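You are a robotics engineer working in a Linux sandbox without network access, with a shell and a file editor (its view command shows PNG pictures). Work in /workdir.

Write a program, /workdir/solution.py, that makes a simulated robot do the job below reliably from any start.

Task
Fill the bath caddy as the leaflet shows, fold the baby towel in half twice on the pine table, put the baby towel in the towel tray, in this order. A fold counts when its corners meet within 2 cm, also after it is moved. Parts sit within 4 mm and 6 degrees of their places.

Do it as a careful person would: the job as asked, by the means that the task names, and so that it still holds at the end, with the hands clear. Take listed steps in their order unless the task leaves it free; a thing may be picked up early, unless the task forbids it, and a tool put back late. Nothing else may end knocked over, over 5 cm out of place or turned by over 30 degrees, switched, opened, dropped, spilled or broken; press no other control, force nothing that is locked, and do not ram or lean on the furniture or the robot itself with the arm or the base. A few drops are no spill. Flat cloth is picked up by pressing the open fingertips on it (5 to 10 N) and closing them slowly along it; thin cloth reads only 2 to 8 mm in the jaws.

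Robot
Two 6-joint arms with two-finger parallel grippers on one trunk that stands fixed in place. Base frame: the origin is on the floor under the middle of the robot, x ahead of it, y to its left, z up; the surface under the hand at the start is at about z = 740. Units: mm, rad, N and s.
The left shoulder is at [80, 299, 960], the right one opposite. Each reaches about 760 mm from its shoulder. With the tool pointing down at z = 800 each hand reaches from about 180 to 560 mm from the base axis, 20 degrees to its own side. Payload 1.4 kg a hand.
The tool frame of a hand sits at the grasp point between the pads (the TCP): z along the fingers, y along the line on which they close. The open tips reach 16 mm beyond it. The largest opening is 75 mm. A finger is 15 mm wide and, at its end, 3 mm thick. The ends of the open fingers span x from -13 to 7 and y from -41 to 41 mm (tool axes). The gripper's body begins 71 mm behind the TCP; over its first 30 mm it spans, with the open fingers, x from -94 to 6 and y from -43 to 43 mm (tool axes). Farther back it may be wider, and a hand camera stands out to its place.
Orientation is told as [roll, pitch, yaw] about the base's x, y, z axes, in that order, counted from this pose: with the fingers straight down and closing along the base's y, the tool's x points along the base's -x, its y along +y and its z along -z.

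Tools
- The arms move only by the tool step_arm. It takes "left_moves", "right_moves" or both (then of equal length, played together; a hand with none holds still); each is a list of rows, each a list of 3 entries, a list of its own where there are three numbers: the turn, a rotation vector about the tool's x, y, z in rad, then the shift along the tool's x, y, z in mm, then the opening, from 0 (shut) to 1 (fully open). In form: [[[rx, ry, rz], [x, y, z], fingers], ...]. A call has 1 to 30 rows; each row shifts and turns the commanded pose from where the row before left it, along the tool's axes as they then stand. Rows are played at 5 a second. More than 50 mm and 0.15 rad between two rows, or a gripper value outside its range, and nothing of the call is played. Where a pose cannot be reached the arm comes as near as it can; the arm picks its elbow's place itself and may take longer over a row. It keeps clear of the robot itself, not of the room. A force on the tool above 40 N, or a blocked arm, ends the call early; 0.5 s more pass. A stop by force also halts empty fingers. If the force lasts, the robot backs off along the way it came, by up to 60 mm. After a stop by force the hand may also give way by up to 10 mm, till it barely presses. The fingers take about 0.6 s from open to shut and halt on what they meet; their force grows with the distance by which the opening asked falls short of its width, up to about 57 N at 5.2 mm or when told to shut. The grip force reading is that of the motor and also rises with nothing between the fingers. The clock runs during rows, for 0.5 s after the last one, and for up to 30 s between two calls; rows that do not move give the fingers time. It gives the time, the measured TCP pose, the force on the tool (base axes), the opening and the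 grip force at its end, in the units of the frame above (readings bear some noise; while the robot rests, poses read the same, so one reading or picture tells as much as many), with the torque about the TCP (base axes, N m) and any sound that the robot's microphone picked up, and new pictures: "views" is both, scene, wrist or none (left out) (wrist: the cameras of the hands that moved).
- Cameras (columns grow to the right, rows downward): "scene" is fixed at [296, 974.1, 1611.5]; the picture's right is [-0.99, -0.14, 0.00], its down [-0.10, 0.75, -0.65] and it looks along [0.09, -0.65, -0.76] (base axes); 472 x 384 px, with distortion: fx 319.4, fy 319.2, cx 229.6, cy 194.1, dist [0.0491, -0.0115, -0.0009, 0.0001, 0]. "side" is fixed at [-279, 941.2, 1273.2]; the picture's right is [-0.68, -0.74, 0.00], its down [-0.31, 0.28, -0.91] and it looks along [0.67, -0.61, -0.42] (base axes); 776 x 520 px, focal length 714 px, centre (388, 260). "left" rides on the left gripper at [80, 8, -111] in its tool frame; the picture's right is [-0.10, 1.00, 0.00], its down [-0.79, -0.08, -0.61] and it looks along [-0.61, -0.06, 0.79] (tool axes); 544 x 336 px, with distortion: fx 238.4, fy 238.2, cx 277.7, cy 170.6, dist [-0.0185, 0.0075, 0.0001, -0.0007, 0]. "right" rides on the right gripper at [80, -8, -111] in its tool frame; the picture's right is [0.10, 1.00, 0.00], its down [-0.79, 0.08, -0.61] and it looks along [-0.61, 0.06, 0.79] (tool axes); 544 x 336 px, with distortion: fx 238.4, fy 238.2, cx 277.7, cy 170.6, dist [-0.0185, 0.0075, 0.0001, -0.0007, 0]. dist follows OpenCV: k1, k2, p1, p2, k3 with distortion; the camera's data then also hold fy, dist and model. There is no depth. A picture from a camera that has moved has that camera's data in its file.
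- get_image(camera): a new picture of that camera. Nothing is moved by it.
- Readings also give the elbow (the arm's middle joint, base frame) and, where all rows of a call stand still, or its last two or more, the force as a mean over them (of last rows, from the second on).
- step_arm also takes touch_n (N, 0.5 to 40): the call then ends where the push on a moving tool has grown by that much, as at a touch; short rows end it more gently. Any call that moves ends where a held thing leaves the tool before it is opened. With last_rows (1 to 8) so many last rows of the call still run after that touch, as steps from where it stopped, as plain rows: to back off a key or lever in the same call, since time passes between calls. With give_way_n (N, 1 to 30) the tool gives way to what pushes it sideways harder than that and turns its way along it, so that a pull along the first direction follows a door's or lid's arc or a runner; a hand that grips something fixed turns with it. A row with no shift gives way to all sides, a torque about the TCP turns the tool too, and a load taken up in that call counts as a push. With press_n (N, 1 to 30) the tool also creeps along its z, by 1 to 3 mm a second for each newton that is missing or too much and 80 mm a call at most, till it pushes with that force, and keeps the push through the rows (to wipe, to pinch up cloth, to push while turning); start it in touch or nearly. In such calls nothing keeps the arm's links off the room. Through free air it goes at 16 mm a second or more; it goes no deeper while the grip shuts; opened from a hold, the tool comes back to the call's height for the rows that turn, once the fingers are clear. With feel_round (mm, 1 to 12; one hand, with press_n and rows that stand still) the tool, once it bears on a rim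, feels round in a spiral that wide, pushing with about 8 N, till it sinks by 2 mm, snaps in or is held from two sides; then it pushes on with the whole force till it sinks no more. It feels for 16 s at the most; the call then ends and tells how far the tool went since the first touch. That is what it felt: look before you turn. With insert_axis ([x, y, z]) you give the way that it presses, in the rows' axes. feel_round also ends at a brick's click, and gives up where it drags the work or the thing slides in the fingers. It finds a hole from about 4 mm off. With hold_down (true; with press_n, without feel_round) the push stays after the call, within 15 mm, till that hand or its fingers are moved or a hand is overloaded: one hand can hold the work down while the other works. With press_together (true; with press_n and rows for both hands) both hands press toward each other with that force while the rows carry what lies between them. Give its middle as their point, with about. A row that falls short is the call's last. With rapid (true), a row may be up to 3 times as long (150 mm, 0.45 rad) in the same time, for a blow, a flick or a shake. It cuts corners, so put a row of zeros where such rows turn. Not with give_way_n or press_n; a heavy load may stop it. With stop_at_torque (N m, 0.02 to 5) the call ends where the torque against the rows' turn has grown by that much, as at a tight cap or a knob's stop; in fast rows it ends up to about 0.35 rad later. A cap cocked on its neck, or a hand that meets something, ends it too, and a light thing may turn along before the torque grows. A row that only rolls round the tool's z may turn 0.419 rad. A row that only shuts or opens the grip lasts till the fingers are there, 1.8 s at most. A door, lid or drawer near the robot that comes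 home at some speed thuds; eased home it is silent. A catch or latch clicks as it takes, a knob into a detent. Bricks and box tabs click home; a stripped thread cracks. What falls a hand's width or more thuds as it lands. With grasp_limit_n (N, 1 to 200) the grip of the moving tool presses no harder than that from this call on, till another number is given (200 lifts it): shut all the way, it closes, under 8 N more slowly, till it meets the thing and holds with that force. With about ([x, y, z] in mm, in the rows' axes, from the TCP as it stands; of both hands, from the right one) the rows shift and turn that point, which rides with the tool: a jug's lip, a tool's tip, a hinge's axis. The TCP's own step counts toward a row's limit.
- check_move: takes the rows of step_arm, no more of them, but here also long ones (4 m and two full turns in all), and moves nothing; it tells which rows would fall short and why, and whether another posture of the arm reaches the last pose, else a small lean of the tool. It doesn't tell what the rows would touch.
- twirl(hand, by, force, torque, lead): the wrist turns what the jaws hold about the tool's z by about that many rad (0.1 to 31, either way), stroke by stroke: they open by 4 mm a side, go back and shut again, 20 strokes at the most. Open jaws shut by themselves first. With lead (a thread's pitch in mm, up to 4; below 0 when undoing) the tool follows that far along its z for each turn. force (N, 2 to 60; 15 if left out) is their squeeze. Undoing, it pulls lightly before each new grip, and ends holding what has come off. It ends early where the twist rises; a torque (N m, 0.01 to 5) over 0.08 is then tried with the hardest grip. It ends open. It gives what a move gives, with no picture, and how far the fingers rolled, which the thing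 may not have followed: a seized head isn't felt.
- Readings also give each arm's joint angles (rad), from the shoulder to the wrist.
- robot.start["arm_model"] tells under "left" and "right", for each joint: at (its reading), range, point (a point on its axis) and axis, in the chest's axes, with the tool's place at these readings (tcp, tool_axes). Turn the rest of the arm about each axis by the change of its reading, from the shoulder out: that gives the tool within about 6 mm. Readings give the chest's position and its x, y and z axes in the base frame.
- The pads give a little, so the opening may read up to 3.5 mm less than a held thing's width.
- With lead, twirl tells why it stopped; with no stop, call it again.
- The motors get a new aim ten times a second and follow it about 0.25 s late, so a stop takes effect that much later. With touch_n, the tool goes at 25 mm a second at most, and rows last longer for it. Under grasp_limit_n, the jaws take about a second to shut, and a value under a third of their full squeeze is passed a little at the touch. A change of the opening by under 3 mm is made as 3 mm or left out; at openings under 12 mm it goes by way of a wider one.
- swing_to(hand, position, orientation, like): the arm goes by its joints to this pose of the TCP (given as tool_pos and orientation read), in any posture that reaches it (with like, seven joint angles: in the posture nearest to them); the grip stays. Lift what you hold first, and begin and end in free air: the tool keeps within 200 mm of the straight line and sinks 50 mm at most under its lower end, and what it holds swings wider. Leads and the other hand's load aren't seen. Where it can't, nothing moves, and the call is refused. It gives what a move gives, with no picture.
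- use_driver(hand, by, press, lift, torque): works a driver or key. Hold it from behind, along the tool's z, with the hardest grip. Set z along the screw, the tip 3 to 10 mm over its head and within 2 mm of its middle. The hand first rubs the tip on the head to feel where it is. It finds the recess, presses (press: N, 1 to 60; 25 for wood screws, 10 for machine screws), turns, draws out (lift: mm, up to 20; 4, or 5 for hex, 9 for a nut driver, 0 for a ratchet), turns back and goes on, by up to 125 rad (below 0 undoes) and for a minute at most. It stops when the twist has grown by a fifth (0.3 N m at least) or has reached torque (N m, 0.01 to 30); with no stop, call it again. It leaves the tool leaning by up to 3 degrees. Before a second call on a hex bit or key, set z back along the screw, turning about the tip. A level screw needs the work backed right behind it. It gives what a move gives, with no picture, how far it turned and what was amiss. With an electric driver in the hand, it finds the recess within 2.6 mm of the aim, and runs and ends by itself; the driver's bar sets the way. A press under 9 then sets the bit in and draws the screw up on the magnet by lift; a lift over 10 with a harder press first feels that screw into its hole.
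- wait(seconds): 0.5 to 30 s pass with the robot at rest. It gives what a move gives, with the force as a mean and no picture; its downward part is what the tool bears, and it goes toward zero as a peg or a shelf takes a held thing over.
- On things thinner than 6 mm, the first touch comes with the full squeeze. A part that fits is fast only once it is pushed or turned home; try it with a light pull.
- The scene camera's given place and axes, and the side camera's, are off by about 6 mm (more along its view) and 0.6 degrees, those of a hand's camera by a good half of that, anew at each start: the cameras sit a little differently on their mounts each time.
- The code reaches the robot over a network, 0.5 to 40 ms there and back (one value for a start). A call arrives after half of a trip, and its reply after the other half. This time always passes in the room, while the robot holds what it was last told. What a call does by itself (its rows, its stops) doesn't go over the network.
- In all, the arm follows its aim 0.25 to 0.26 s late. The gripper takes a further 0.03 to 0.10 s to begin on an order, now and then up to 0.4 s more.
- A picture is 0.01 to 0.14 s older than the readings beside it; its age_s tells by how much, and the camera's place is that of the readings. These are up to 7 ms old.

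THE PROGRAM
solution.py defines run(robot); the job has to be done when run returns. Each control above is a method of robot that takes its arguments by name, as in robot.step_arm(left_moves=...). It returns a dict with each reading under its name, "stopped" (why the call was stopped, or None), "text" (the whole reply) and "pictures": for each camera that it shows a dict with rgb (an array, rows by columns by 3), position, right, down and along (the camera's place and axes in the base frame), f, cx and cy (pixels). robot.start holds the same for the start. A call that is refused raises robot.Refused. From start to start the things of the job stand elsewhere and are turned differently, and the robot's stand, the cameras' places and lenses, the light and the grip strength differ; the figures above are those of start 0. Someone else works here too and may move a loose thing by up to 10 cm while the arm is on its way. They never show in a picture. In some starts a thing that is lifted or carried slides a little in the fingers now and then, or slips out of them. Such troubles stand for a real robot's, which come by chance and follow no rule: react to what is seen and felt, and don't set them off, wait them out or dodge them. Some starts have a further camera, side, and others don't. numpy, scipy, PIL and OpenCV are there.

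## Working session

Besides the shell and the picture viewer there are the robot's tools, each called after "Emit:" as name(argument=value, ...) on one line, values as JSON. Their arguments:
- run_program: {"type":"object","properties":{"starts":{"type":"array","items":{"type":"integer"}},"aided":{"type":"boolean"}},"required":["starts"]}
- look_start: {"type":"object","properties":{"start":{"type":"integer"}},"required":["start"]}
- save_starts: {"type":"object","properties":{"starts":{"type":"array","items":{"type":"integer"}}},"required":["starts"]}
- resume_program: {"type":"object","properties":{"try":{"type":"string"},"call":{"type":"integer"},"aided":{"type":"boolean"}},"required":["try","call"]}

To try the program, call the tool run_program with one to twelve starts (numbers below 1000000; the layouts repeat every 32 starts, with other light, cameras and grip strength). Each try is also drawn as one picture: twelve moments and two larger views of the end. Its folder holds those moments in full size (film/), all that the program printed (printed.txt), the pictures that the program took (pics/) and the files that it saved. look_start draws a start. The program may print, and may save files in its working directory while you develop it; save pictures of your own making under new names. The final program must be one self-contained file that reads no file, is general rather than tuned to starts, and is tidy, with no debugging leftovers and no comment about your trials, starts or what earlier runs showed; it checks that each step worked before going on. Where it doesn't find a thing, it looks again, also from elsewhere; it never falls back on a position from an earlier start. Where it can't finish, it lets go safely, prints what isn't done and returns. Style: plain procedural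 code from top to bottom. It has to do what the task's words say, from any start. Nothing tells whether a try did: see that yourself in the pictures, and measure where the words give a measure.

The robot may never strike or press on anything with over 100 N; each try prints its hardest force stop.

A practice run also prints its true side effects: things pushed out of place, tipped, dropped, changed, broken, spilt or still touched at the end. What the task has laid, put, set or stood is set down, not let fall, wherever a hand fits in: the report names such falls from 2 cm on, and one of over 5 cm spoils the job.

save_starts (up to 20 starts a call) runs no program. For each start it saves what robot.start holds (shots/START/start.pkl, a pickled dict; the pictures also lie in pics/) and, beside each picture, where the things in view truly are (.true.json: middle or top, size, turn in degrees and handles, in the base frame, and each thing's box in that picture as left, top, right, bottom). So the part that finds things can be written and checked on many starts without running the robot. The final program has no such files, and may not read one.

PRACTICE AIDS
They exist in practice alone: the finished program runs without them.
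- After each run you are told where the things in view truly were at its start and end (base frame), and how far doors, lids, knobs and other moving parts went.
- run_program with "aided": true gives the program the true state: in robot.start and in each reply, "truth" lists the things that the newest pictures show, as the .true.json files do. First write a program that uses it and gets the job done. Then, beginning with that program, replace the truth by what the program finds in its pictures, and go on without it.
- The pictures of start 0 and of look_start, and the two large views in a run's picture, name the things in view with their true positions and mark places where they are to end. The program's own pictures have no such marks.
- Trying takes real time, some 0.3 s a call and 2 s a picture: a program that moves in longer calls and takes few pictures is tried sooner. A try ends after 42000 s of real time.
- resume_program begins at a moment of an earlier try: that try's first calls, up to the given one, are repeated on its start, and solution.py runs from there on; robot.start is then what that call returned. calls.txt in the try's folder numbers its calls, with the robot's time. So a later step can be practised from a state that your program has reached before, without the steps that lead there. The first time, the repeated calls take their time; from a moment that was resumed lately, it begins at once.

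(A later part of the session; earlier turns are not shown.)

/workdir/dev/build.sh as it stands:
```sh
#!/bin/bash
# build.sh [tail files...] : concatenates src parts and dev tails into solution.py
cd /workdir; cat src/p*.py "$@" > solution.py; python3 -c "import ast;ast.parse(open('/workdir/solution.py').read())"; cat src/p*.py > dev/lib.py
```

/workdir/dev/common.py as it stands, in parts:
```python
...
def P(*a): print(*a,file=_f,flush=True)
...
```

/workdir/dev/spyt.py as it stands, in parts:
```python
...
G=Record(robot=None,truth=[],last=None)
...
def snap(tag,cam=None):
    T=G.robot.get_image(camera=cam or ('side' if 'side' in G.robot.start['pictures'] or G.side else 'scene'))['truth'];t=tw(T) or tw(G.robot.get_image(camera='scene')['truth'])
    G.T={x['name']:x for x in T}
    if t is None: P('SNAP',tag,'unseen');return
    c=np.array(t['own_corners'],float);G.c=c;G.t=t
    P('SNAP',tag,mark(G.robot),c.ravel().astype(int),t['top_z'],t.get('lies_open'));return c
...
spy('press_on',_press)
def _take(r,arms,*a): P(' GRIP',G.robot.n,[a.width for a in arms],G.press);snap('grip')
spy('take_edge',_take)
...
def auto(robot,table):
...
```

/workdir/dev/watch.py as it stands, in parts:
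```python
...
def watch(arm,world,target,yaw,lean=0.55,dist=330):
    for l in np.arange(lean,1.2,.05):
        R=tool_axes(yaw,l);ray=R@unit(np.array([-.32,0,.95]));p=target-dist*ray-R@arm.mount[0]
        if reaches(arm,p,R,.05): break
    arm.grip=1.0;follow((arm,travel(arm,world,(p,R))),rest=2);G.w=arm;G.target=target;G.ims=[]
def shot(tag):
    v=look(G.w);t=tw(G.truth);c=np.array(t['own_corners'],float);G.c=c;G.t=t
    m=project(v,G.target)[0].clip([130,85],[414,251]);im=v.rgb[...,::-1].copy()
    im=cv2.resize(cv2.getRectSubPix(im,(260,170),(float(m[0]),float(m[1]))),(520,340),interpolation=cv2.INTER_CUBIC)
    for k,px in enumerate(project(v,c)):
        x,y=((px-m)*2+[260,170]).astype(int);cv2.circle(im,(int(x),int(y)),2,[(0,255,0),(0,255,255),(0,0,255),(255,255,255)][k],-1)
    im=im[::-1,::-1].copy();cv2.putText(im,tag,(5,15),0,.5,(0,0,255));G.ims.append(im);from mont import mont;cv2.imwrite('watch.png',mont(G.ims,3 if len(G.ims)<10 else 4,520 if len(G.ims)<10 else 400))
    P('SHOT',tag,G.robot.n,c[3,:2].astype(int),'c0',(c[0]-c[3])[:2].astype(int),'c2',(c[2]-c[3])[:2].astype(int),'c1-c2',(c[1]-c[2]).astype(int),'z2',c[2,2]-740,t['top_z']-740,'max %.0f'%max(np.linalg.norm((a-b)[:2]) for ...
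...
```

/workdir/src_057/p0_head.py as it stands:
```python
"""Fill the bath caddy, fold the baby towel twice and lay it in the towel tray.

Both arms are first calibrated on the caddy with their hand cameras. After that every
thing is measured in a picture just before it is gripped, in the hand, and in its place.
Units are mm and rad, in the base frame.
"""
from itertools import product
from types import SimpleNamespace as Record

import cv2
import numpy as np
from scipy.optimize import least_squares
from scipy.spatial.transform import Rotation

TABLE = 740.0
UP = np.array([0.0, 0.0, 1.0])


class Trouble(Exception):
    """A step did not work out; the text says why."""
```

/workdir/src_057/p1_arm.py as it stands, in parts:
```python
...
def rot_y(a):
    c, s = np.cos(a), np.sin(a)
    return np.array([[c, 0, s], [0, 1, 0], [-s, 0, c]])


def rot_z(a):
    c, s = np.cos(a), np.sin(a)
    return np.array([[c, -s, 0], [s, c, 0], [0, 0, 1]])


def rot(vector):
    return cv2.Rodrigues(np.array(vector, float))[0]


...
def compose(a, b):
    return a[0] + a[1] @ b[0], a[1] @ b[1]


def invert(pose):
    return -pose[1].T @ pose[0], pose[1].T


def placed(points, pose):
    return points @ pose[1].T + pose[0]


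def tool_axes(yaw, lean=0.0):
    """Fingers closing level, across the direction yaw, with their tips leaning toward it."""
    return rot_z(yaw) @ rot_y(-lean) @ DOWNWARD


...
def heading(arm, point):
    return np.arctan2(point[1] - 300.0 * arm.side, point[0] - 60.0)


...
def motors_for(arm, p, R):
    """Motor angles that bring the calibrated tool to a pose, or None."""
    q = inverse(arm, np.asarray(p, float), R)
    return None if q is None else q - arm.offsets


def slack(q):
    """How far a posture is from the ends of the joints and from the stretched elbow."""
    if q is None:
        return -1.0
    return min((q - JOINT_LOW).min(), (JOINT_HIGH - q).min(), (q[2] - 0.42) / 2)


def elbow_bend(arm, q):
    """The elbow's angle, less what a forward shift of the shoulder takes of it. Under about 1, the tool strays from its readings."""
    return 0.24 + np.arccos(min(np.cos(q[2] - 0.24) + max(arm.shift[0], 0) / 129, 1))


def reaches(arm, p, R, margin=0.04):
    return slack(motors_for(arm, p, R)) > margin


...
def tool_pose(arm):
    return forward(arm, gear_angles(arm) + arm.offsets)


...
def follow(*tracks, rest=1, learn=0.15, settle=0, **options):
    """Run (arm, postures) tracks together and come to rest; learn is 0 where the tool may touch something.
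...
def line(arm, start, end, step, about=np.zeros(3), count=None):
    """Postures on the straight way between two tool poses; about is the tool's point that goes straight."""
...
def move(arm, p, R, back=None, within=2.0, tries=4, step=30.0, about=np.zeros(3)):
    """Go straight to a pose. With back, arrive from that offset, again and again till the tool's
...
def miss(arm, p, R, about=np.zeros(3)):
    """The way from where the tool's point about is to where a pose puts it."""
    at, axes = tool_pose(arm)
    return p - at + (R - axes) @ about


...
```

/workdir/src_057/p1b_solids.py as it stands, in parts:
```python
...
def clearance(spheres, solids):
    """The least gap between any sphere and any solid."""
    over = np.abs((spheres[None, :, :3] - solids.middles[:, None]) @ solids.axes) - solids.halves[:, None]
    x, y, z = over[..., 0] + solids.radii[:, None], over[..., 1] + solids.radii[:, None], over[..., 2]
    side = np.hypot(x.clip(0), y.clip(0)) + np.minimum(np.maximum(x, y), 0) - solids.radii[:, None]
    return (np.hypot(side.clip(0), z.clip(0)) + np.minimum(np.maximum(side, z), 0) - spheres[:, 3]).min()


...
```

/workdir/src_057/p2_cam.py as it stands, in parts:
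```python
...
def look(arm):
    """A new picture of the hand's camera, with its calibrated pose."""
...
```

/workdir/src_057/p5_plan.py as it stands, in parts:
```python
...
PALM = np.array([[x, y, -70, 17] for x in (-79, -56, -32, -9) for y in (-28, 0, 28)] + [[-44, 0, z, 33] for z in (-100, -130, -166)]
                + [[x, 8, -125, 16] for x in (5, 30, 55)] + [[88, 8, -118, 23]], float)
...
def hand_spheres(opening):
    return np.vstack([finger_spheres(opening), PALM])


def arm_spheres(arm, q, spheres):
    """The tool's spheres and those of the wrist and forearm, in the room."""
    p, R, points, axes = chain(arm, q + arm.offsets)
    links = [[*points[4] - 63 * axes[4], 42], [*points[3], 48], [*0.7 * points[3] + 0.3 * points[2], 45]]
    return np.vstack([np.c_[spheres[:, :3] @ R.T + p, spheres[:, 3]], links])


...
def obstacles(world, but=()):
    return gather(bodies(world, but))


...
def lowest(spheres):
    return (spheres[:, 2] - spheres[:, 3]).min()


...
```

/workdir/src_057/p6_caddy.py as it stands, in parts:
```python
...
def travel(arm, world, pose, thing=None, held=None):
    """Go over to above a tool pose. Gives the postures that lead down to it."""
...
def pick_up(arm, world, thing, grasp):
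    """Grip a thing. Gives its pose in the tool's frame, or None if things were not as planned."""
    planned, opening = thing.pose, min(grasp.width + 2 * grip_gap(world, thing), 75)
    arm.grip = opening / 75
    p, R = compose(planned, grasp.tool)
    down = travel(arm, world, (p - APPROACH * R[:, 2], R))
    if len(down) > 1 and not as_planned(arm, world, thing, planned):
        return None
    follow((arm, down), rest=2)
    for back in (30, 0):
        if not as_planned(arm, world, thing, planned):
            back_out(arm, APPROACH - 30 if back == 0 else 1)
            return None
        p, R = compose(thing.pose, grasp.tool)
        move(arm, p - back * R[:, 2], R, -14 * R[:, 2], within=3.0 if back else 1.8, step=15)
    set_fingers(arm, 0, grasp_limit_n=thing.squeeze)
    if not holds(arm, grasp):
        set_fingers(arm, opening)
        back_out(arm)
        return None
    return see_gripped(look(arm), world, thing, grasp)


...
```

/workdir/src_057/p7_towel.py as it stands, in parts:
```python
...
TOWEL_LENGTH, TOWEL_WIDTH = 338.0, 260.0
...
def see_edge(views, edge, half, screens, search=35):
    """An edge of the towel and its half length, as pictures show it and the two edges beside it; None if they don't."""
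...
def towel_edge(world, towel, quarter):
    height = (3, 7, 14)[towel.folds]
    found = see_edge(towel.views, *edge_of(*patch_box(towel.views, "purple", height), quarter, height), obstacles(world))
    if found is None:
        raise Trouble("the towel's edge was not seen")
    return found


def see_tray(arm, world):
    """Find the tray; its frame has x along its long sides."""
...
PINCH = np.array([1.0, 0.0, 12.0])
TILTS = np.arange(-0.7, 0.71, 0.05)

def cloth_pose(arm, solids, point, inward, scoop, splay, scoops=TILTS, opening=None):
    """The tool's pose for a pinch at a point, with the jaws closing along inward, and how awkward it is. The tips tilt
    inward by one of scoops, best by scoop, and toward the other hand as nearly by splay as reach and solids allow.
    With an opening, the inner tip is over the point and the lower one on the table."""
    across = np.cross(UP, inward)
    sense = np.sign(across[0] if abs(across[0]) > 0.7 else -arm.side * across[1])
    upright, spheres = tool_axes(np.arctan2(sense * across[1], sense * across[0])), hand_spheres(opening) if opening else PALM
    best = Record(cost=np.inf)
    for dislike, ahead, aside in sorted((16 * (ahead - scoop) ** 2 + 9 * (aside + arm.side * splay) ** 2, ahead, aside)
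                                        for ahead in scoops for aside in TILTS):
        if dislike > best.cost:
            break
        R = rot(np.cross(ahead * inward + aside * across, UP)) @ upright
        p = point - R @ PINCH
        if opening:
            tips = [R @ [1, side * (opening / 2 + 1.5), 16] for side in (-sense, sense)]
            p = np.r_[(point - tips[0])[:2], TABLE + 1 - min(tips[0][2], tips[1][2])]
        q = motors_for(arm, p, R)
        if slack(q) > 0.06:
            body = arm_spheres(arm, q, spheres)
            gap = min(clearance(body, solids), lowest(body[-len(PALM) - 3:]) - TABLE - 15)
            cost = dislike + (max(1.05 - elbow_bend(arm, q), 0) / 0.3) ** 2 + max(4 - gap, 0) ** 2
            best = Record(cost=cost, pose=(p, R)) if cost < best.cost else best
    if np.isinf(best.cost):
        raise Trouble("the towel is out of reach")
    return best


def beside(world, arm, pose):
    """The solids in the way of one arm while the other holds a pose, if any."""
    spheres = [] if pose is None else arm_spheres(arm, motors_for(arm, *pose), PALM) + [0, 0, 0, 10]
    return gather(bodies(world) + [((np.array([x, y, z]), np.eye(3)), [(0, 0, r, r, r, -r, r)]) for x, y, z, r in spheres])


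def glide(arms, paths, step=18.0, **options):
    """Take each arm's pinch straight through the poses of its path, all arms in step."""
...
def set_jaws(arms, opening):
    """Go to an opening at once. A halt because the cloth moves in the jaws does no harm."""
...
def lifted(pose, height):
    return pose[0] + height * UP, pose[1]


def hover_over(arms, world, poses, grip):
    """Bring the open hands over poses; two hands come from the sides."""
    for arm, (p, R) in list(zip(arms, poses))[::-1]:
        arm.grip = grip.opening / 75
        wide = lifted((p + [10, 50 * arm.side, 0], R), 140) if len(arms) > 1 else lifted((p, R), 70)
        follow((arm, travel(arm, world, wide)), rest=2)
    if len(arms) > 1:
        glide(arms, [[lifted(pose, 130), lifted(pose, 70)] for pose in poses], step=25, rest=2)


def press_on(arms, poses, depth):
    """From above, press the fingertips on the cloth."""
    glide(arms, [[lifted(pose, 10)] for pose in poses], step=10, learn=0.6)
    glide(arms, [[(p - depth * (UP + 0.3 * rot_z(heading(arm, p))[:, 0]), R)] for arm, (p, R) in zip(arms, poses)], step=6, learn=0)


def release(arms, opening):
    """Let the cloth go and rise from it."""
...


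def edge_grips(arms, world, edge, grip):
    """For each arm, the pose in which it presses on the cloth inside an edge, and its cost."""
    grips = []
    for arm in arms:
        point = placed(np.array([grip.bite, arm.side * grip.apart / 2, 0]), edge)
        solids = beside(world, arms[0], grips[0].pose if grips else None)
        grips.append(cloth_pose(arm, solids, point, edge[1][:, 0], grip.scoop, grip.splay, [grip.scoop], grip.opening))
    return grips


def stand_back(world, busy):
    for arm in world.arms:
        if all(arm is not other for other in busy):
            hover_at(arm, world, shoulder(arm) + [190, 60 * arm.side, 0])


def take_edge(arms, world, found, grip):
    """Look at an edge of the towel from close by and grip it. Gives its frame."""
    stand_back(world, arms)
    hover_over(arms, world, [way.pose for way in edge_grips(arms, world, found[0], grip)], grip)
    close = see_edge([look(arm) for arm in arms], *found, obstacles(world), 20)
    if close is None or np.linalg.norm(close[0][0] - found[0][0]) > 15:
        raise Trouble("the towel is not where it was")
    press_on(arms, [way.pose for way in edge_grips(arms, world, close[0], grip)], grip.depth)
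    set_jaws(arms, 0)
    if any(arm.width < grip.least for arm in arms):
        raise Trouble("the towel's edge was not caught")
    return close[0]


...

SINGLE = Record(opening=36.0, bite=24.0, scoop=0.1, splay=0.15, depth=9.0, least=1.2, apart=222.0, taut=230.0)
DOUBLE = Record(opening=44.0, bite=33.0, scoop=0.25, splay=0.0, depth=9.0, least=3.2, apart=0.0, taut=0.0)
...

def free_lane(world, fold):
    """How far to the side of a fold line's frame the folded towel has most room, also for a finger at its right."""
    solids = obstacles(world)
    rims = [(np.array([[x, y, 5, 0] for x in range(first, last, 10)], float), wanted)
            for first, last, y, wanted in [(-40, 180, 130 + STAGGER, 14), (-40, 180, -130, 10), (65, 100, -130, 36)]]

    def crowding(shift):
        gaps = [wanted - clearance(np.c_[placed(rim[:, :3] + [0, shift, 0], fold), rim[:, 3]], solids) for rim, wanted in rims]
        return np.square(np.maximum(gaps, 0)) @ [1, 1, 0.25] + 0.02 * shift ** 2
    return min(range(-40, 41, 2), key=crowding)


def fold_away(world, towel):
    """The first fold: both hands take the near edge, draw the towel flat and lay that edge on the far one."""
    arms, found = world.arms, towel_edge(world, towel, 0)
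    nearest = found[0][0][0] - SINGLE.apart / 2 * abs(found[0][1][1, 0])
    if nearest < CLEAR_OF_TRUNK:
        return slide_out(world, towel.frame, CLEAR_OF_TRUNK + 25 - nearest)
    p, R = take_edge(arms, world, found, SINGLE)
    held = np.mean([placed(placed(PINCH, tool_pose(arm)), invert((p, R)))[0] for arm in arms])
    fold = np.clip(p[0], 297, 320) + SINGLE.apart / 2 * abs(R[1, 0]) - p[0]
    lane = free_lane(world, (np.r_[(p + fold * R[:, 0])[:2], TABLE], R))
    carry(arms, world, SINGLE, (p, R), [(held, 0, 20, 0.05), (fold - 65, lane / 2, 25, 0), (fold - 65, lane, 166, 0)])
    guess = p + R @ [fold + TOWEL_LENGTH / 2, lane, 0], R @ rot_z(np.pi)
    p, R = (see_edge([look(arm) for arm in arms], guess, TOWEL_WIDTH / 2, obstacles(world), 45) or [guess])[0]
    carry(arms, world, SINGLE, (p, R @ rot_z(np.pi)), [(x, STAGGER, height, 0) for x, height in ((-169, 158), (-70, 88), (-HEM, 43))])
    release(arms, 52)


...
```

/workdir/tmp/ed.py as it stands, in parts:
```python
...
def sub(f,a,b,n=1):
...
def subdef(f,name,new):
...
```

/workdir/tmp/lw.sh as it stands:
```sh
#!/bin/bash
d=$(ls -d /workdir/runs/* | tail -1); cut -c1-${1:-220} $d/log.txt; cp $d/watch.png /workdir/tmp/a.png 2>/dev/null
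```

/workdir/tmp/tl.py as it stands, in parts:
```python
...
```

```bash
cd /workdir && for s in 9 18 19 20 23 26; do python3 tmp/tl.py 056_start$s | grep -v "CARRY\|EDGE\|GRIP\|^carry" | cut -c1-150; done
```

```text
== 056_start9
flat 54 [610 156] c0 [-339    8] c2 [   0 -226] c1-c2 [-336  -25] z [3 3 3 3] 770.0
TRAY 58 [ 491.2 -280.2] [-2.8, -3.2], np.float64-0.1 
 BOX 74 [449. 33.] 0.0 [358. 262.] 0 
STAGE 0 74 
grip 87 [597 152] c0 [-319   14] c2 [ -19 -259] c1-c2 [-293   30] z [8 2 3 3] 758.0
 lane 0 
fold1 99 [473 146] c0 [ 0 -3] c2 [ -10 -260] c1-c2 [13  5] z [ 9 18  3  3] 760.0
 BOX 115 [390.3 14.3] 1.0 [175.2 266.2] 1 
STAGE 1 115 
grip 125 [474 137] c0 [-1 -5] c2 [ -17 -258] c1-c2 [12  1] z [ 9 26  4  3] 772.0
fold2 135 [474 137] c0 [ 0 -4] c2 [-15  -5] c1-c2 [18 25] z [ 8  3 23  3] 786.0
 BOX 151 [395. 82.] 0.0 [178. 152.] 2 
STAGE 2 151 
TRAY 155 [ 493.4 -279.3] [-0.6, -2.3], np.float64-0.3 
TROUBLE 164 the towels edge was not caught 
trouble 165 [474 131] c0 [ 0 -5] c2 [-13 -10] c1-c2 [16 29] z [ 8  3 23  3] 791.0
after 169 [475 140] c0 [-1 -4] c2 [-13 -10] c1-c2 [15 30] z [ 8  3 23  3] 789.0
 BOX 185 [397.2 82.4] 2.1 [181.1 158.8] 2 
STAGE 2 185 
TRAY 189 [ 491.4 -280.6] [-2.6, -3.6], np.float64-0.4 
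TROUBLE 198 the towels edge was not caught 
trouble 199 [475 135] c0 [ 0 -4] c2 [-13 -16] c1-c2 [15 36] z [ 8  3 23  3] 791.0
after 203 [476 144] c0 [ 0 -4] c2 [-13 -16] c1-c2 [16 36] z [ 8  3 23  3] 788.0
 BOX 219 [397. 87.] 0.0 [178. 158.] 2 
STAGE 2 219 
TRAY 223 [ 491.3 -279.9] [-2.7, -2.9], np.float64-0.1 
TROUBLE 232 the towels edge was not caught 
trouble 233 [475 141] c0 [ 0 -5] c2 [-11 -19] c1-c2 [14 38] z [ 8  3 23  3] 790.0
after 237 [476 148] c0 [ 0 -4] c2 [-11 -19] c1-c2 [14 39] z [ 8  3 23  3] 789.0
 BOX 253 [398. 90.] 0.0 [180. 160.] 2 
STAGE 2 253 
TRAY 257 [ 493.7 -278.6] [-0.3, -1.6], np.float64-0.1 
TROUBLE 266 the towels edge was not caught 
trouble 267 [476 146] c0 [-1 -4] c2 [-10 -24] c1-c2 [12 44] z [ 8  3 22  3] 793.0
after 271 [476 152] c0 [ 0 -5] c2 [ -9 -23] c1-c2 [12 42] z [ 8  3 22  3] 788.0
 BOX 287 [398. 92.] 0.0 [180. 160.] 2 
STAGE 2 287 
TRAY 291 [ 492.9 -279.5] [-1.1, -2.5], np.float64-0.4 
TROUBLE 300 the towels edge was not caught 
trouble 301 [476 149] c0 [ 0 -5] c2 [ -6 -39] c1-c2 [ 8 58] z [ 8  3 23  3] 789.0
after 305 [477 154] c0 [ 0 -4] c2 [ -3 -37] c1-c2 [ 6 57] z [ 8  3 22  3] 790.0
== 056_start18
flat 53 [550 279] c0 [-339    0] c2 [   5 -226] c1-c2 [-335  -34] z [3 3 3 3] 770.0
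TRAY 57 [ 376.7 -118. ] [-4.3, -8. ], np.float640.3 
 BOX 73 [389. 151.5] 2.0 [355. 269.5] 0 
STAGE 0 73 
fold1 84 [581 276] c0 [-333   -1] c2 [   0 -259] c1-c2 [-332    5] z [3 3 3 3] 750.0
 BOX 100 [413. 144.] 0.0 [334. 264.] 0 
STAGE 0 100 
grip 113 [568 266] c0 [-312   -2] c2 [ -26 -258] c1-c2 [-285   23] z [4 2 3 3] 758.0
 lane -4 
fold1 125 [471 267] c0 [-4  4] c2 [  -8 -258] c1-c2 [10 13] z [11 20  3  3] 760.0
 BOX 142 [386.4 137. ] 1.4 [173.6 268.5] 1 
STAGE 1 142 
grip 152 [470 258] c0 [-3  5] c2 [ -16 -256] c1-c2 [20 12] z [11 20  3  3] 764.0
fold2 162 [470 258] c0 [-4  3] c2 [-44   4] c1-c2 [18 11] z [11  3 23  3] 786.0
 BOX 178 [383.9 203.3] 6.8 [179.3 151.5] 2 
STAGE 2 178 
TRAY 182 [ 378.4 -122.4] [-3.6, -9.4], np.float640.4 
grip 192 [470 253] c0 [-4  4] c2 [-44   3] c1-c2 [17 13] z [11  4 23  3] 785.0
tray 202 [455 -47] c0 [-4  4] c2 [-28  -5] c1-c2 [ 1 18] z [15 12 29  7] 776.0
TRAYFIT end box [-101 -70] [82 52] centre [-3 -7 12] rel [ -2 4 -23 18 -28 1] tray moved [0. 0.] 
 BOX 219 [ 379.2 -132.8] 13.2 [187.2 159.9] 2 
TRAY 223 [ 380.4 -121.7] [-1.6, -8.7], np.float640.5 
== 056_start19
REGAIN 29 left None [ 5.9 22.7 -27.3 21.8 -11.9 20.7] 
flat 63 [748 172] c0 [-338   20] c2 [  -8 -226] c1-c2 [-337  -13] z [3 3 3 3] 770.0
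TRAY 67 [ 534.8 -218.7] [-8.2, -2.7], np.float64-1.0 
 BOX 83 [581. 62.] 0.0 [362. 260.] 0 
STAGE 0 83 
grip 96 [738 179] c0 [-314   11] c2 [  -9 -255] c1-c2 [-316   19] z [ 7 20  3  3] 760.0
 lane -10 
fold1 108 [504 178] c0 [-7  6] c2 [  -4 -259] c1-c2 [ 2 13] z [11 10  3  3] 754.0
 BOX 124 [415.8 53.6] -0.5 [170.6 266. ] 1 
STAGE 1 124 
grip 134 [504 171] c0 [-8 -1] c2 [ -13 -257] c1-c2 [7 5] z [11 12  3  3] 762.0
fold2 144 [504 171] c0 [-8 -1] c2 [-30  -1] c1-c2 [-1 17] z [10 14 21  3] 772.0
 BOX 160 [417. 113.] 4.2 [185.6 149.8] 2 
STAGE 2 160 
TRAY 164 [ 535.1 -219.6] [-7.9, -3.6], np.float640.0 
grip 174 [505 166] c0 [-8  0] c2 [-26  -5] c1-c2 [-5 20] z [10 15 22  3] 774.0
tray 184 [ 652 -190] c0 [-4  2] c2 [-15  -2] c1-c2 [-5 25] z [14 19 25  7] 776.0
TRAYFIT end box [-75 -71] [100 65] centre [ 8 -3 12] rel [ -4 1 -24 17 -14 -5] tray moved [0. 0.] 
 BOX 201 [ 564.1 -235.5] -17.4 [200.7 163. ] 2 
TRAY 209 [ 535. -219.1] [-8. , -3.1], np.float64-0.7 
== 056_start20
flat 53 [647  30] c0 [-338   18] c2 [  -6 -226] c1-c2 [-336  -16] z [3 3 3 3] 770.0
TRAY 61 [ 526.5 -402.5] [-5.5, -4.5], np.float64-0.1 
 BOX 77 [478. -82.] 0.0 [356. 264.] 0 
STAGE 0 77 
grip 91 [634  37] c0 [-313    0] c2 [  -8 -258] c1-c2 [-318   17] z [5 2 3 3] 754.0
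 lane 0 
fold1 103 [492  44] c0 [-5  3] c2 [  -2 -259] c1-c2 [ 2 13] z [10 16  3  3] 756.0
 BOX 120 [407. -82.] 0.0 [174. 264.] 1 
STAGE 1 120 
grip 130 [494  30] c0 [-6  1] c2 [ -21 -257] c1-c2 [2 8] z [10 15  3  3] 771.0
fold2 140 [494  30] c0 [-5  0] c2 [-12   7] c1-c2 [ 5 21] z [ 9  7 26  3] 773.0
 BOX 156 [414. -20.] 0.0 [184. 156.] 2 
STAGE 2 156 
TRAY 164 [ 527.1 -402.3] [-4.9, -4.3], np.float64-0.3 
TROUBLE 173 the towels edge was not caught 
trouble 174 [499  16] c0 [-6  1] c2 [-7  2] c1-c2 [ 1 26] z [ 9  7 25  3] 778.0
after 178 [499  27] c0 [-5  1] c2 [-6  2] c1-c2 [ 1 27] z [ 9  7 25  3] 769.0
 BOX 194 [413. -22.] 0.0 [178. 160.] 2 
STAGE 2 194 
TRAY 202 [ 526.9 -402.1] [-5.1, -4.1], np.float64-0.2 
TROUBLE 211 the towels edge was not caught 
trouble 212 [498  21] c0 [-5  0] c2 [-6 -2] c1-c2 [ 1 30] z [ 8  6 24  3] 772.0
after 216 [500  32] c0 [-5  0] c2 [-5 -1] c1-c2 [ 1 29] z [ 9  7 24  3] 769.0
 BOX 232 [415. -18.] 0.0 [178. 160.] 2 
STAGE 2 232 
TRAY 240 [ 527.4 -401.9] [-4.6, -3.9], np.float64-0.4 
grip 250 [501  24] c0 [-5  1] c2 [-10  -6] c1-c2 [ 6 35] z [ 8  6 25  3] 776.0
tray 260 [ 594 -305] c0 [-5 -1] c2 [  8 -13] c1-c2 [-29  39] z [12  7 27  7] 781.0
TRAYFIT end box [-69 -74] [92 85] centre [13 6 12] rel [ -4 1 -6 32 0 -15] tray moved [0. 0.] 
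 BOX 277 [ 546.5 -405.8] 24.8 [178.1 171.7] None 
TRAY 281 [ 524.3 -401.9] [-7.7, -3.9], np.float640.2 
== 056_start23
flat 53 [612 183] c0 [-338   -7] c2 [  10 -225] c1-c2 [-334  -41] z [3 3 3 3] 771.0
TRAY 57 [ 460. -249.] [-2., -1.], np.float640.6 
 BOX 73 [453.7 59.4] 4.4 [358.6 264.5] 0 
STAGE 0 73 
grip 86 [600 179] c0 [-319   -1] c2 [  -5 -259] c1-c2 [-297   15] z [8 2 3 3] 758.0
 lane -24 
fold1 98 [462 161] c0 [-6 10] c2 [  17 -259] c1-c2 [24 29] z [ 9 15  3  3] 759.0
 BOX 115 [398.2 26.9] 9.8 [179.3 270.4] 1 
STAGE 1 115 
grip 125 [464 153] c0 [-5 10] c2 [   7 -257] c1-c2 [28 23] z [ 9 18  3  3] 767.0
fold2 135 [464 153] c0 [-5 10] c2 [-24   4] c1-c2 [21 11] z [ 8 11 23  3] 794.0
 BOX 151 [388.2 93.6] 7.9 [179. 155.8] 2 
STAGE 2 151 
TRAY 155 [ 459.4 -249.6] [-2.6, -1.6], np.float64-0.3 
grip 165 [465 148] c0 [-5 10] c2 [-20  -3] c1-c2 [18 15] z [ 8 13 23  3] 786.0
tray 175 [ 552 -216] c0 [-1  8] c2 [-10  -4] c1-c2 [11 17] z [12 17 26  7] 774.0
TRAYFIT end box [-94 -68] [72 72] centre [-3 -1 12] rel [-3 7 -3 12 -8 -7] tray moved [0. 0.] 
 BOX 192 [ 463.6 -254.3] -15.9 [185.8 145.4] 2 
TRAY 196 [ 460.6 -247.9] [-1.4, 0.1], np.float640.3 
== 056_start26
flat 54 [584 243] c0 [-338   -7] c2 [  10 -226] c1-c2 [-334  -40] z [3 3 3 3] 770.0
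TRAY 58 [ 480.9 -237.1] [-9.1, -5.1], np.float64-1.0 
 BOX 74 [424.9 116.6] 3.0 [357. 264.8] 0 
STAGE 0 74 
grip 87 [570 249] c0 [-316  -14] c2 [  13 -257] c1-c2 [-318   -5] z [ 3 15  3  3] 757.0
 lane -22 
fold1 99 [466 233] c0 [-7  2] c2 [  22 -258] c1-c2 [ 3 10] z [10 10  3  3] 754.0
 BOX 116 [390.5 98.7] 5.5 [173.2 262.3] 1 
STAGE 1 116 
grip 126 [466 227] c0 [-7  1] c2 [  12 -257] c1-c2 [9 9] z [10 14  4  3] 764.0
fold2 136 [466 227] c0 [-6  1] c2 [-36   3] c1-c2 [ 7 13] z [ 9 12 22  3] 788.0
 BOX 152 [384.3 165.1] 12.5 [184.2 150.4] 2 
STAGE 2 152 
TRAY 156 [ 478.9 -236.8] [-11.1, -4.8], np.float64-1.0 
grip 166 [467 223] c0 [-7  1] c2 [-32   0] c1-c2 [ 1 15] z [ 8 12 22  3] 786.0
tray 176 [ 592 -229] c0 [-4  5] c2 [-12  -4] c1-c2 [-3 34] z [13 17 23  7] 776.0
TRAYFIT end box [-83 -71] [86 60] centre [-2 -3 12] rel [ -5 2 -27 18 -8 -9] tray moved [0. 0.] 
 BOX 193 [ 491.9 -244.9] -32.0 [199.4 144.7] 2 
TRAY 197 [ 479.1 -236.4] [-10.9, -4.4], np.float64-0.7 
```

```bash
cd /workdir && cat > dev/tail_f.py <<'E'
def vee(arm,world,target,opening,yaw=np.pi/4,start=45):
    for lean in np.arange(0,.7,.05):
        R=rot_z(heading(arm,target))@rot_y(-lean)@tool_axes(yaw-heading(arm,target));about=np.array([7-opening/2,0,8])
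        if reaches(arm,target+45*rot_z(yaw)[:,0]+100*UP,R,.06): break
    tips=min((R@[x,y,16])[2] for x in(-5,7) for y in (-opening/2-3,opening/2+3))
    p=np.r_[(target-R@about)[:2],TABLE+2-tips];out=rot_z(yaw)[:,0]
    arm.grip=opening/75
    follow((arm,travel(arm,world,(p+start*out+50*UP,R))),rest=2)
    move(arm,p+start*out+3*UP,R,12*UP,step=15)
    follow((arm,line(arm,tool_pose(arm),(p,R),6)),learn=0)
    P('vee',lean,-miss(arm,p,R));shot('in')
    follow((arm,line(arm,tool_pose(arm),(p+30*out+3*UP,R),6)+line(arm,(p+30*out+3*UP,R),(p+40*out+70*UP,R),15)),learn=0)
def run(robot):
    robot,L,Rt=auto(robot,[('056_start20',156),('056_start9',151)]);world=robot.extra;G.keep=False;G.quiet=True
    try:
        c=snap('a');stand_back(world,[Rt]);watch(Rt,world,c[3]-[30,30,-8],.9,.6,300);shot('start')
        for d in (0,6,12):
            vee(L,world,c[3]-[d,d,0],26);shot('out %d'%d)
    except Exception: P(traceback.format_exc()[-600:])
E
dev/build.sh dev/common.py dev/spyt.py dev/watch.py dev/tail_f.py
```

```text
(no output)
```

Emit:
resume_program(try="056_start9", call=151, aided=true)

```text
start 9: the program ran to its end; ended at 286 s after 35 calls; force stops 0; side effects: none; picture: runs/058_start9/film.png
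truly, at the start (base frame, mm): bath caddy middle [472.0, 343.0, 760.0], turned 91.0 degrees; bath foam bottle middle [541.0, 531.0, 802.0], turned 93.0 degrees; shampoo bottle middle [327.0, 718.0, 799.0], turned 21.0 degrees; body milk bottle middle [541.0, 587.0, 794.0], turned -12.0 degrees; massage oil bottle middle [227.0, 472.0, 789.0], turned -21.0 degrees; caddy divider middle [291.0, 609.0, 769.0], turned -74.0 degrees; caddy divider middle [305.0, 559.0, 769.0], turned -74.0 degrees; baby soap middle [277.0, 318.0, 752.0], turned 53.0 degrees; cream jar middle [317.0, 424.0, 763.0], turned 111.0 degrees; little duck middle [402.0, 662.0, 764.0], turned -44.0 degrees; baby hairbrush middle [291.0, 219.0, 805.0], turned -95.0 degrees; bath thermometer middle [353.0, 217.0, 797.0], turned -95.0 degrees; baby towel middle [441.0, 36.0, 745.0], its own corners [[271.0, 164.0, 743.0], [274.0, -95.0, 743.0], [610.0, -70.0, 743.0], [610.0, 156.0, 743.0]], 95% lying open; pine table top [595.0, 200.0, 740.0], turned -90.0 degrees; towel tray top [494.0, -277.0, 744.0], turned -69.0 degrees; brush block middle [323.0, 219.0, 756.0], turned -95.0 degrees
truly, at the end (base frame, mm): bath caddy middle [472.0, 343.0, 760.0], turned 91.0 degrees; bath foam bottle middle [541.0, 531.0, 802.0], turned 93.0 degrees; shampoo bottle middle [327.0, 718.0, 799.0], turned 21.0 degrees; body milk bottle middle [541.0, 587.0, 794.0], turned -12.0 degrees; massage oil bottle middle [227.0, 472.0, 789.0], turned -21.0 degrees; caddy divider middle [291.0, 609.0, 769.0], turned -74.0 degrees; caddy divider middle [305.0, 559.0, 769.0], turned -74.0 degrees; baby soap middle [277.0, 318.0, 752.0], turned 53.0 degrees; cream jar middle [317.0, 424.0, 763.0], turned 111.0 degrees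; little duck middle [402.0, 662.0, 764.0], turned -44.0 degrees; baby hairbrush middle [291.0, 219.0, 805.0], turned -95.0 degrees; bath thermometer middle [353.0, 217.0, 797.0], turned -95.0 degrees; baby towel middle [397.0, 77.0, 753.0], its own corners [[473.0, 125.0, 748.0], [479.0, 150.0, 743.0], [462.0, 130.0, 766.0], [473.0, 130.0, 743.0]], 28% lying open; pine table top [595.0, 200.0, 740.0], turned -90.0 degrees; towel tray top [494.0, -277.0, 744.0], turned -69.0 degrees; brush block middle [323.0, 219.0, 756.0], turned -95.0 degrees
```

```bash
cd /workdir && tmp/lw.sh
```

```text
resumed 0.3 ('056_start9', 151)
SNAP a 153 [474 133 748 477 157 743 459 132 763 474 137 743] 786.0 0.29
SHOT start 159 [474 137] c0 [ 0 -4] c2 [-15  -5] c1-c2 [ 18  25 -20] z2 23.0 46.0 max 31
vee 0.0 [4.5 4.6 1. ]
SHOT in 165 [473 137] c0 [ 0 -4] c2 [-15  -8] c1-c2 [  6  13 -32] z2 34.0 46.0 max 17
SHOT out 0 168 [474 137] c0 [ 0 -5] c2 [-14  -5] c1-c2 [ 18  21 -21] z2 24.0 46.0 max 28
vee 0.0 [5.7 7.2 1.1]
SHOT in 174 [471 132] c0 [-1 -5] c2 [-13  -5] c1-c2 [  8  13 -34] z2 37.0 46.0 max 15
SHOT out 6 177 [473 135] c0 [ 0 -5] c2 [-12  -4] c1-c2 [ 17  24 -21] z2 24.0 46.0 max 29
vee 0.0 [5.4 6.6 0.9]
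SHOT in 183 [464 124] c0 [ 0 -5] c2 [-10  -1] c1-c2 [  8  11 -44] z2 47.0 47.0 max 15
SHOT out 12 186 [473 130] c0 [ 0 -5] c2 [-11   0] c1-c2 [ 17  20 -23] z2 26.0 45.0 max 26
```

View /workdir/tmp/a.png

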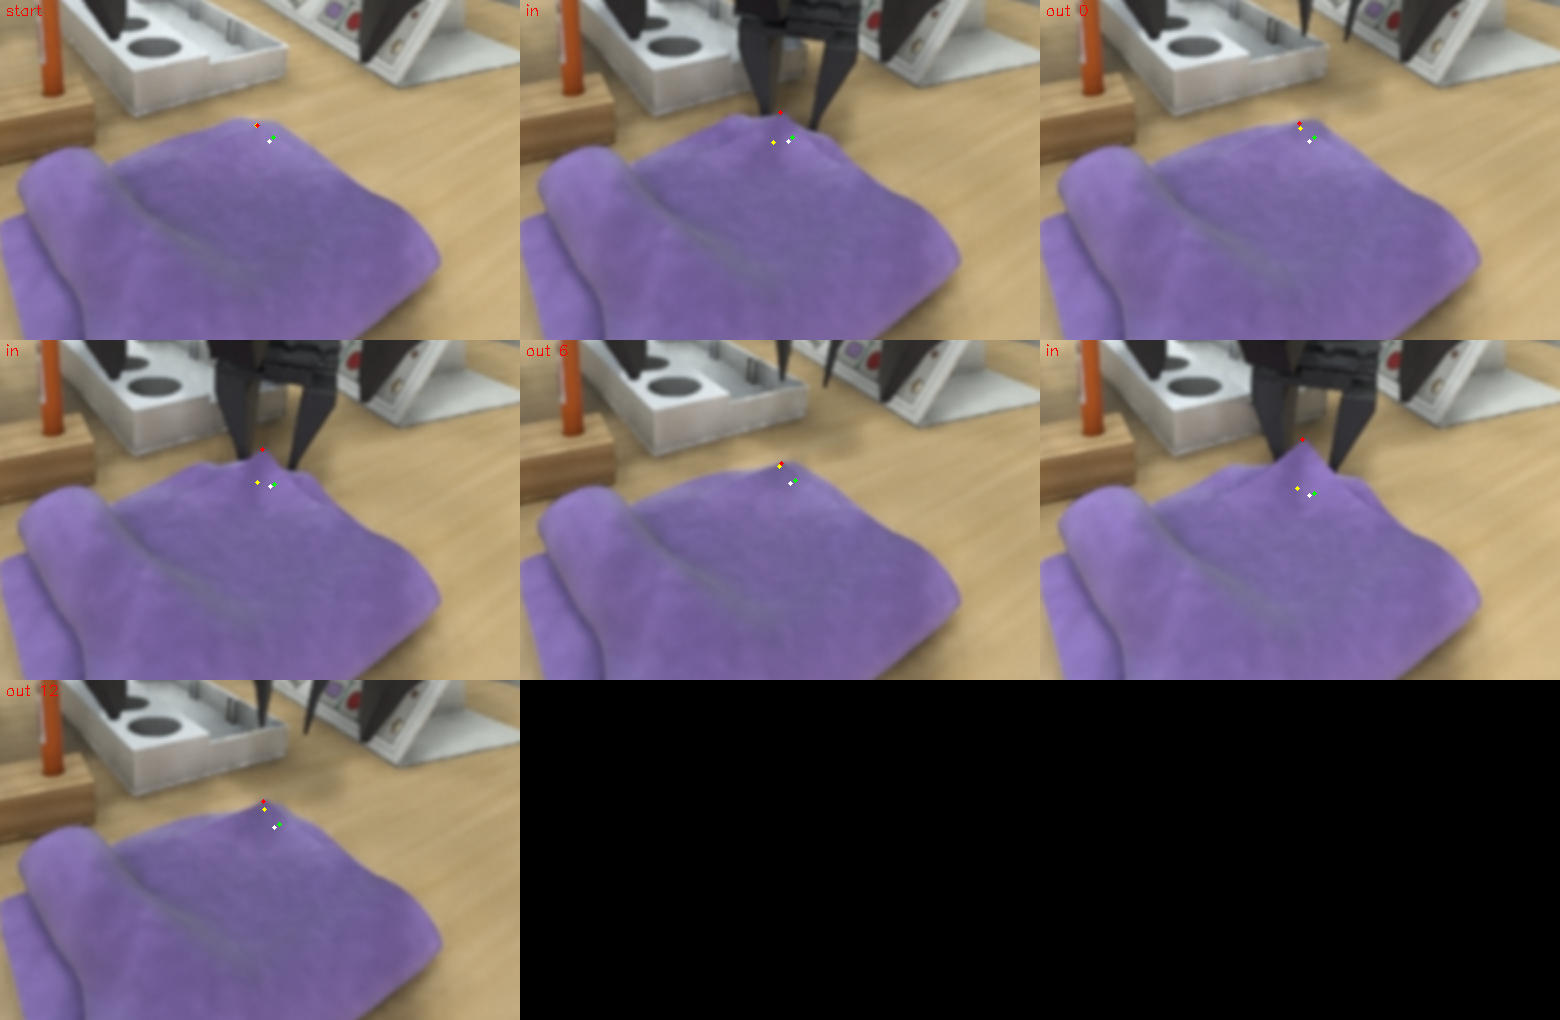

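```bash
cd /workdir && python3 - <<'E'
import sys;sys.path.insert(0,'tmp')
from ed import *
f='p7_towel'
subdef(f,'cloth_pose','''
def cloth_pose(arm, solids, point, inward, scoop, aside, opening=None):
    """The tool's pose for a pinch at a point, with the jaws closing along inward, and how awkward it is. The tips tilt
    to the left by aside, and inward as nearly by scoop as reach and solids allow. With an opening, the inner tip
    is over the point and the lower one on the table."""
    across = np.cross(UP, inward)
    sense = np.sign(across[0] if abs(across[0]) > 0.7 else -arm.side * across[1])
    upright = rot(aside * inward) @ tool_axes(np.arctan2(sense * across[1], sense * across[0]))
    best = Record(cost=np.inf, pose=None)
    for dislike, ahead in sorted((16 * (ahead - scoop) ** 2, ahead) for ahead in ([scoop] if opening else TILTS)):
        if dislike > best.cost:
            break
        R = rot(-ahead * across) @ upright
        p = point - R @ PINCH
        if opening:
            tips = [R @ [1, side * (opening / 2 + 1.5), 16] for side in (-sense, sense)]
            p = np.r_[(point - tips[0])[:2], TABLE + 1 - min(tips[0][2], tips[1][2])]
        q = motors_for(arm, p, R)
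        if slack(q) > 0.06:
            body = arm_spheres(arm, q, hand_spheres(opening) if opening else PALM)
            gap = min(clearance(body, solids), lowest(body[-len(PALM) - 3:]) - TABLE - 15)
            cost = dislike + (max(1.05 - elbow_bend(arm, q), 0) / 0.3) ** 2 + max(4 - gap, 0) ** 2
            best = Record(cost=cost, pose=(p, R)) if cost < best.cost else best
    return best
''')
s=open('src/p7_towel.py').read()
a=s.index('def edge_grips(');b=s.index('def stand_back(')
s=s[:a]+'''def hand_poses(world, hold, frame, knot):
    """The poses of the holding hands at a knot (x, y, height, scoop) of a frame whose x points into the cloth
    as it lay, and their cost. At height 0 the open fingers stand on the cloth."""
    (x, y, height, scoop), poses, cost = knot, [], 0
    for arm, aside in zip(hold.arms, hold.asides):
        point = np.r_[placed(np.array([x, y + arm.side * (hold.taut if height else hold.apart) / 2, 0]), frame)[:2], TABLE + height]
        way = cloth_pose(arm, beside(world, hold.arms[0], poses[0] if poses else None), point, frame[1][:, 0], scoop, aside,
                         None if height else hold.opening)
        poses, cost = poses + [way.pose], cost + way.cost
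    return poses, cost


def reachable_poses(world, hold, frame, knot):
    poses, cost = hand_poses(world, hold, frame, knot)
    if np.isinf(cost):
        raise Trouble("the towel is out of reach")
    return poses


def plan_hold(world, arms, grip, stops):
    """A grip with its arms, its cost, and for each arm the sideways tilt that best suits all stops (frame, knot).
    That tilt stays the same till the release, or the hand would twist the cloth."""
    hold = Record(**vars(grip), arms=arms, asides=[], cost=np.inf)
    for count, arm in enumerate(arms):
        chosen, hold.cost = hold.asides[:count], np.inf
        for dislike, aside in sorted((9 * (aside + arm.side * grip.splay) ** 2, aside) for aside in TILTS):
            if dislike < hold.cost:
                trial = Record(**{**vars(hold), "asides": chosen + [aside]})
                cost = dislike + sum(hand_poses(world, trial, *stop)[1] for stop in stops)
                hold.cost, hold.asides = min((hold.cost, hold.asides), (cost, trial.asides))
        if np.isinf(hold.cost):
            break
    return hold


'''+s[b:]
open('src/p7_towel.py','w').write(s)
subdef(f,'take_edge','''
def take_edge(world, hold, found):
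    """Look at an edge of the towel from close by and grip it. Gives its frame."""
    if np.isinf(hold.cost):
        raise Trouble("the towel is out of reach")
    stand_back(world, hold.arms)
    hover_over(hold.arms, world, reachable_poses(world, hold, found[0], hold.start), hold.opening)
    close = see_edge([look(arm) for arm in hold.arms], *found, obstacles(world), 20)
    if close is None or np.linalg.norm(close[0][0] - found[0][0]) > 15:
        raise Trouble("the towel is not where it was")
    press_on(hold.arms, reachable_poses(world, hold, close[0], hold.start), hold.depth)
    set_jaws(hold.arms, 0)
    if any(arm.width < hold.least for arm in hold.arms):
        raise Trouble("the towel's edge was not caught")
    return close[0]
''')
subdef(f,'carry','''
def carry(world, hold, frame, knots):
    """Take the held edge through knots of a frame."""
    glide(hold.arms, list(zip(*(reachable_poses(world, hold, frame, knot) for knot in knots))), learn=0)
    if any(arm.width < 0.6 * hold.least for arm in hold.arms):
        raise Trouble("the towel slipped out of the fingers")
''')
sub(f,'def hover_over(arms, world, poses, grip):','def hover_over(arms, world, poses, opening):')
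sub(f,'arm.grip = grip.opening / 75','arm.grip = opening / 75')
s=open('src/p7_towel.py').read()
a=s.index('SINGLE = Record');b=s.index('def free_lane(')
s=s[:a]+'''SINGLE = Record(opening=36.0, start=(24, 0, 0, 0.1), splay=0.15, depth=9.0, least=1.2, apart=222.0, taut=238.0)
DOUBLE = Record(opening=44.0, start=(33, 0, 0, 0.25), splay=0.0, depth=9.0, least=3.2, apart=0.0, taut=0.0)
FOURFOLD = Record(opening=56.0, start=(38, 0, 0, 0.3), splay=0.0, depth=9.0, least=6.0, apart=0.0, taut=0.0)
STAGGER = 13.0
HEM = 27.0
CLEAR_OF_TRUNK = 230.0


def slide_out(world, towel, distance):
    """Press the open fingertips on the flat towel's far end and draw it away from the robot."""
    frame = compose(towel.frame, (np.array([towel.size[0] / 2 - 75, 18, 0]), rot_z(np.pi / 2)))
    ends = [(frame, (0, 0, 0, 0)), ((frame[0] + [distance, 0, 0], frame[1]), (0, 0, 0, 0))]
    flat = Record(**{**vars(SINGLE), "apart": 0.0, "splay": 0.0})
    hold = min((plan_hold(world, [arm], flat, ends) for arm in world.arms), key=lambda hold: hold.cost)
    if np.isinf(hold.cost):
        raise Trouble("the towel is out of reach")
    start, end = (reachable_poses(world, hold, *stop) for stop in ends)
    stand_back(world, hold.arms)
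    hover_over(hold.arms, world, start, hold.opening)
    press_on(hold.arms, start, 6)
    glide(hold.arms, [[lifted(end[0], -6)]], step=8, learn=0)
    release(hold.arms, hold.opening)


'''+s[b:]
a=s.index('def fold_away(')
s=s[:a]+'''def turned_back(frame):
    return frame[0], frame[1] @ rot_z(np.pi)


def fold_away(world, towel):
    """The first fold: both hands take the near edge, draw the towel flat and lay that edge on the far one."""
    found = towel_edge(world, towel, 0)
    p, R = found[0]
    slant = SINGLE.apart / 2 * abs(R[1, 0])
    if p[0] - slant < CLEAR_OF_TRUNK:
        return slide_out(world, towel, CLEAR_OF_TRUNK + 25 - p[0] + slant)
    fold = np.r_[(p + (np.clip(p[0], 297, 320) + slant - p[0]) * R[:, 0])[:2], TABLE], R
    fold = compose(fold, (np.array([0, free_lane(world, fold), 0]), np.eye(3)))
    far = compose(fold, (np.array([TOWEL_LENGTH / 2, 0, 3]), np.eye(3)))
    lay = [(x, STAGGER, height, 0) for x, height in ((-169, 158), (-70, 88), (-HEM, 43))]
    hold = plan_hold(world, world.arms, SINGLE, [(found[0], SINGLE.start), (fold, (-65, 0, 25, 0)), (far, lay[-1])])
    edge = take_edge(world, hold, found)
    held = np.mean([placed(placed(PINCH, tool_pose(arm)), invert(edge))[0] for arm in hold.arms])
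    carry(world, hold, edge, [(held, 0, 20, 0.05)])
    carry(world, hold, fold, [(-65, 0, 25, 0), (-65, 0, 166, 0)])
    seen = see_edge([look(arm) for arm in hold.arms], turned_back(far), TOWEL_WIDTH / 2, obstacles(world), 45)
    carry(world, hold, turned_back(seen[0]) if seen else far, lay)
    release(hold.arms, 52)


def fold_aside(world, towel):
    """The second fold: one hand takes the middle of the right edge and lays it on the left one."""
    found = towel_edge(world, towel, 1)
    left = compose(found[0], (np.array([TOWEL_WIDTH + STAGGER, 0, 0]), np.eye(3)))
    lay = [(x - 8, -4, height, -0.15) for x, height in ((-60, 90), (-HEM, 52))]
    hold = min((plan_hold(world, [arm], DOUBLE, [(found[0], DOUBLE.start), (left, lay[-1])]) for arm in world.arms), key=lambda hold: hold.cost)
    carry(world, hold, take_edge(world, hold, found), [(10, 0, 12, 0.25), (65, 0, 65, 0), (125, 0, 118, 0)])
    seen = see_edge([look(hold.arms[0])], turned_back(left), TOWEL_LENGTH / 4, obstacles(world), 30)
    carry(world, hold, turned_back(seen[0]) if seen else left, lay)
    release(hold.arms, 52)


def put_in_tray(world, towel):
    """Take the folded towel by its back and draw it over the rim into the tray."""
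    arm = world.arms[1]
    p, R = see_tray(arm, world)
    tray, found = (p, R @ rot_z(np.pi / 2)), towel_edge(world, towel, 1)
    way = [(150, 0, 70, 0.3), (100, 0, 80, 0.3), (40, 0, 76, 0.3), (-25, 0, 52, 0.3), (-62, 0, 24, 0.2)]
    hold = plan_hold(world, [arm], FOURFOLD, [(found[0], FOURFOLD.start), (tray, way[0]), (tray, way[-1])])
    carry(world, hold, take_edge(world, hold, found), [(-15, 0, 22, 0.3)])
    carry(world, hold, tray, way[:2])
    carry(world, hold, tray, way[2:])
    release([arm], arm.width + 22)
'''
open('src/p7_towel.py','w').write(s)
sub('/workdir/dev/spyt.py',"def _take(r,arms,*a): P(' GRIP',G.robot.n,[a.width for a in arms],G.press);snap('grip')","def _take(r,world,hold,*a): P(' GRIP',G.robot.n,[a.width for a in hold.arms],np.round(hold.asides,2).tolist(),'c%.1f'%hold.cost,G.press);snap('grip')")
E
python3 - <<'E'
import numpy as np
exec(open('/workdir/src/p0_head.py').read()+open('/workdir/src/p1_arm.py').read())
inward=np.array([1.,0,0]);across=np.cross(UP,inward)
print(rot(np.cross(.3*inward,UP))@-UP, rot(-.3*across)@-UP, rot(np.cross(.3*across,UP))@-UP, rot(.3*inward)@-UP)
E
```

```text
[ 0.29552021  0.         -0.95533649] [ 0.29552021  0.         -0.95533649] [ 0.          0.29552021 -0.95533649] [ 0.          0.29552021 -0.95533649]
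```

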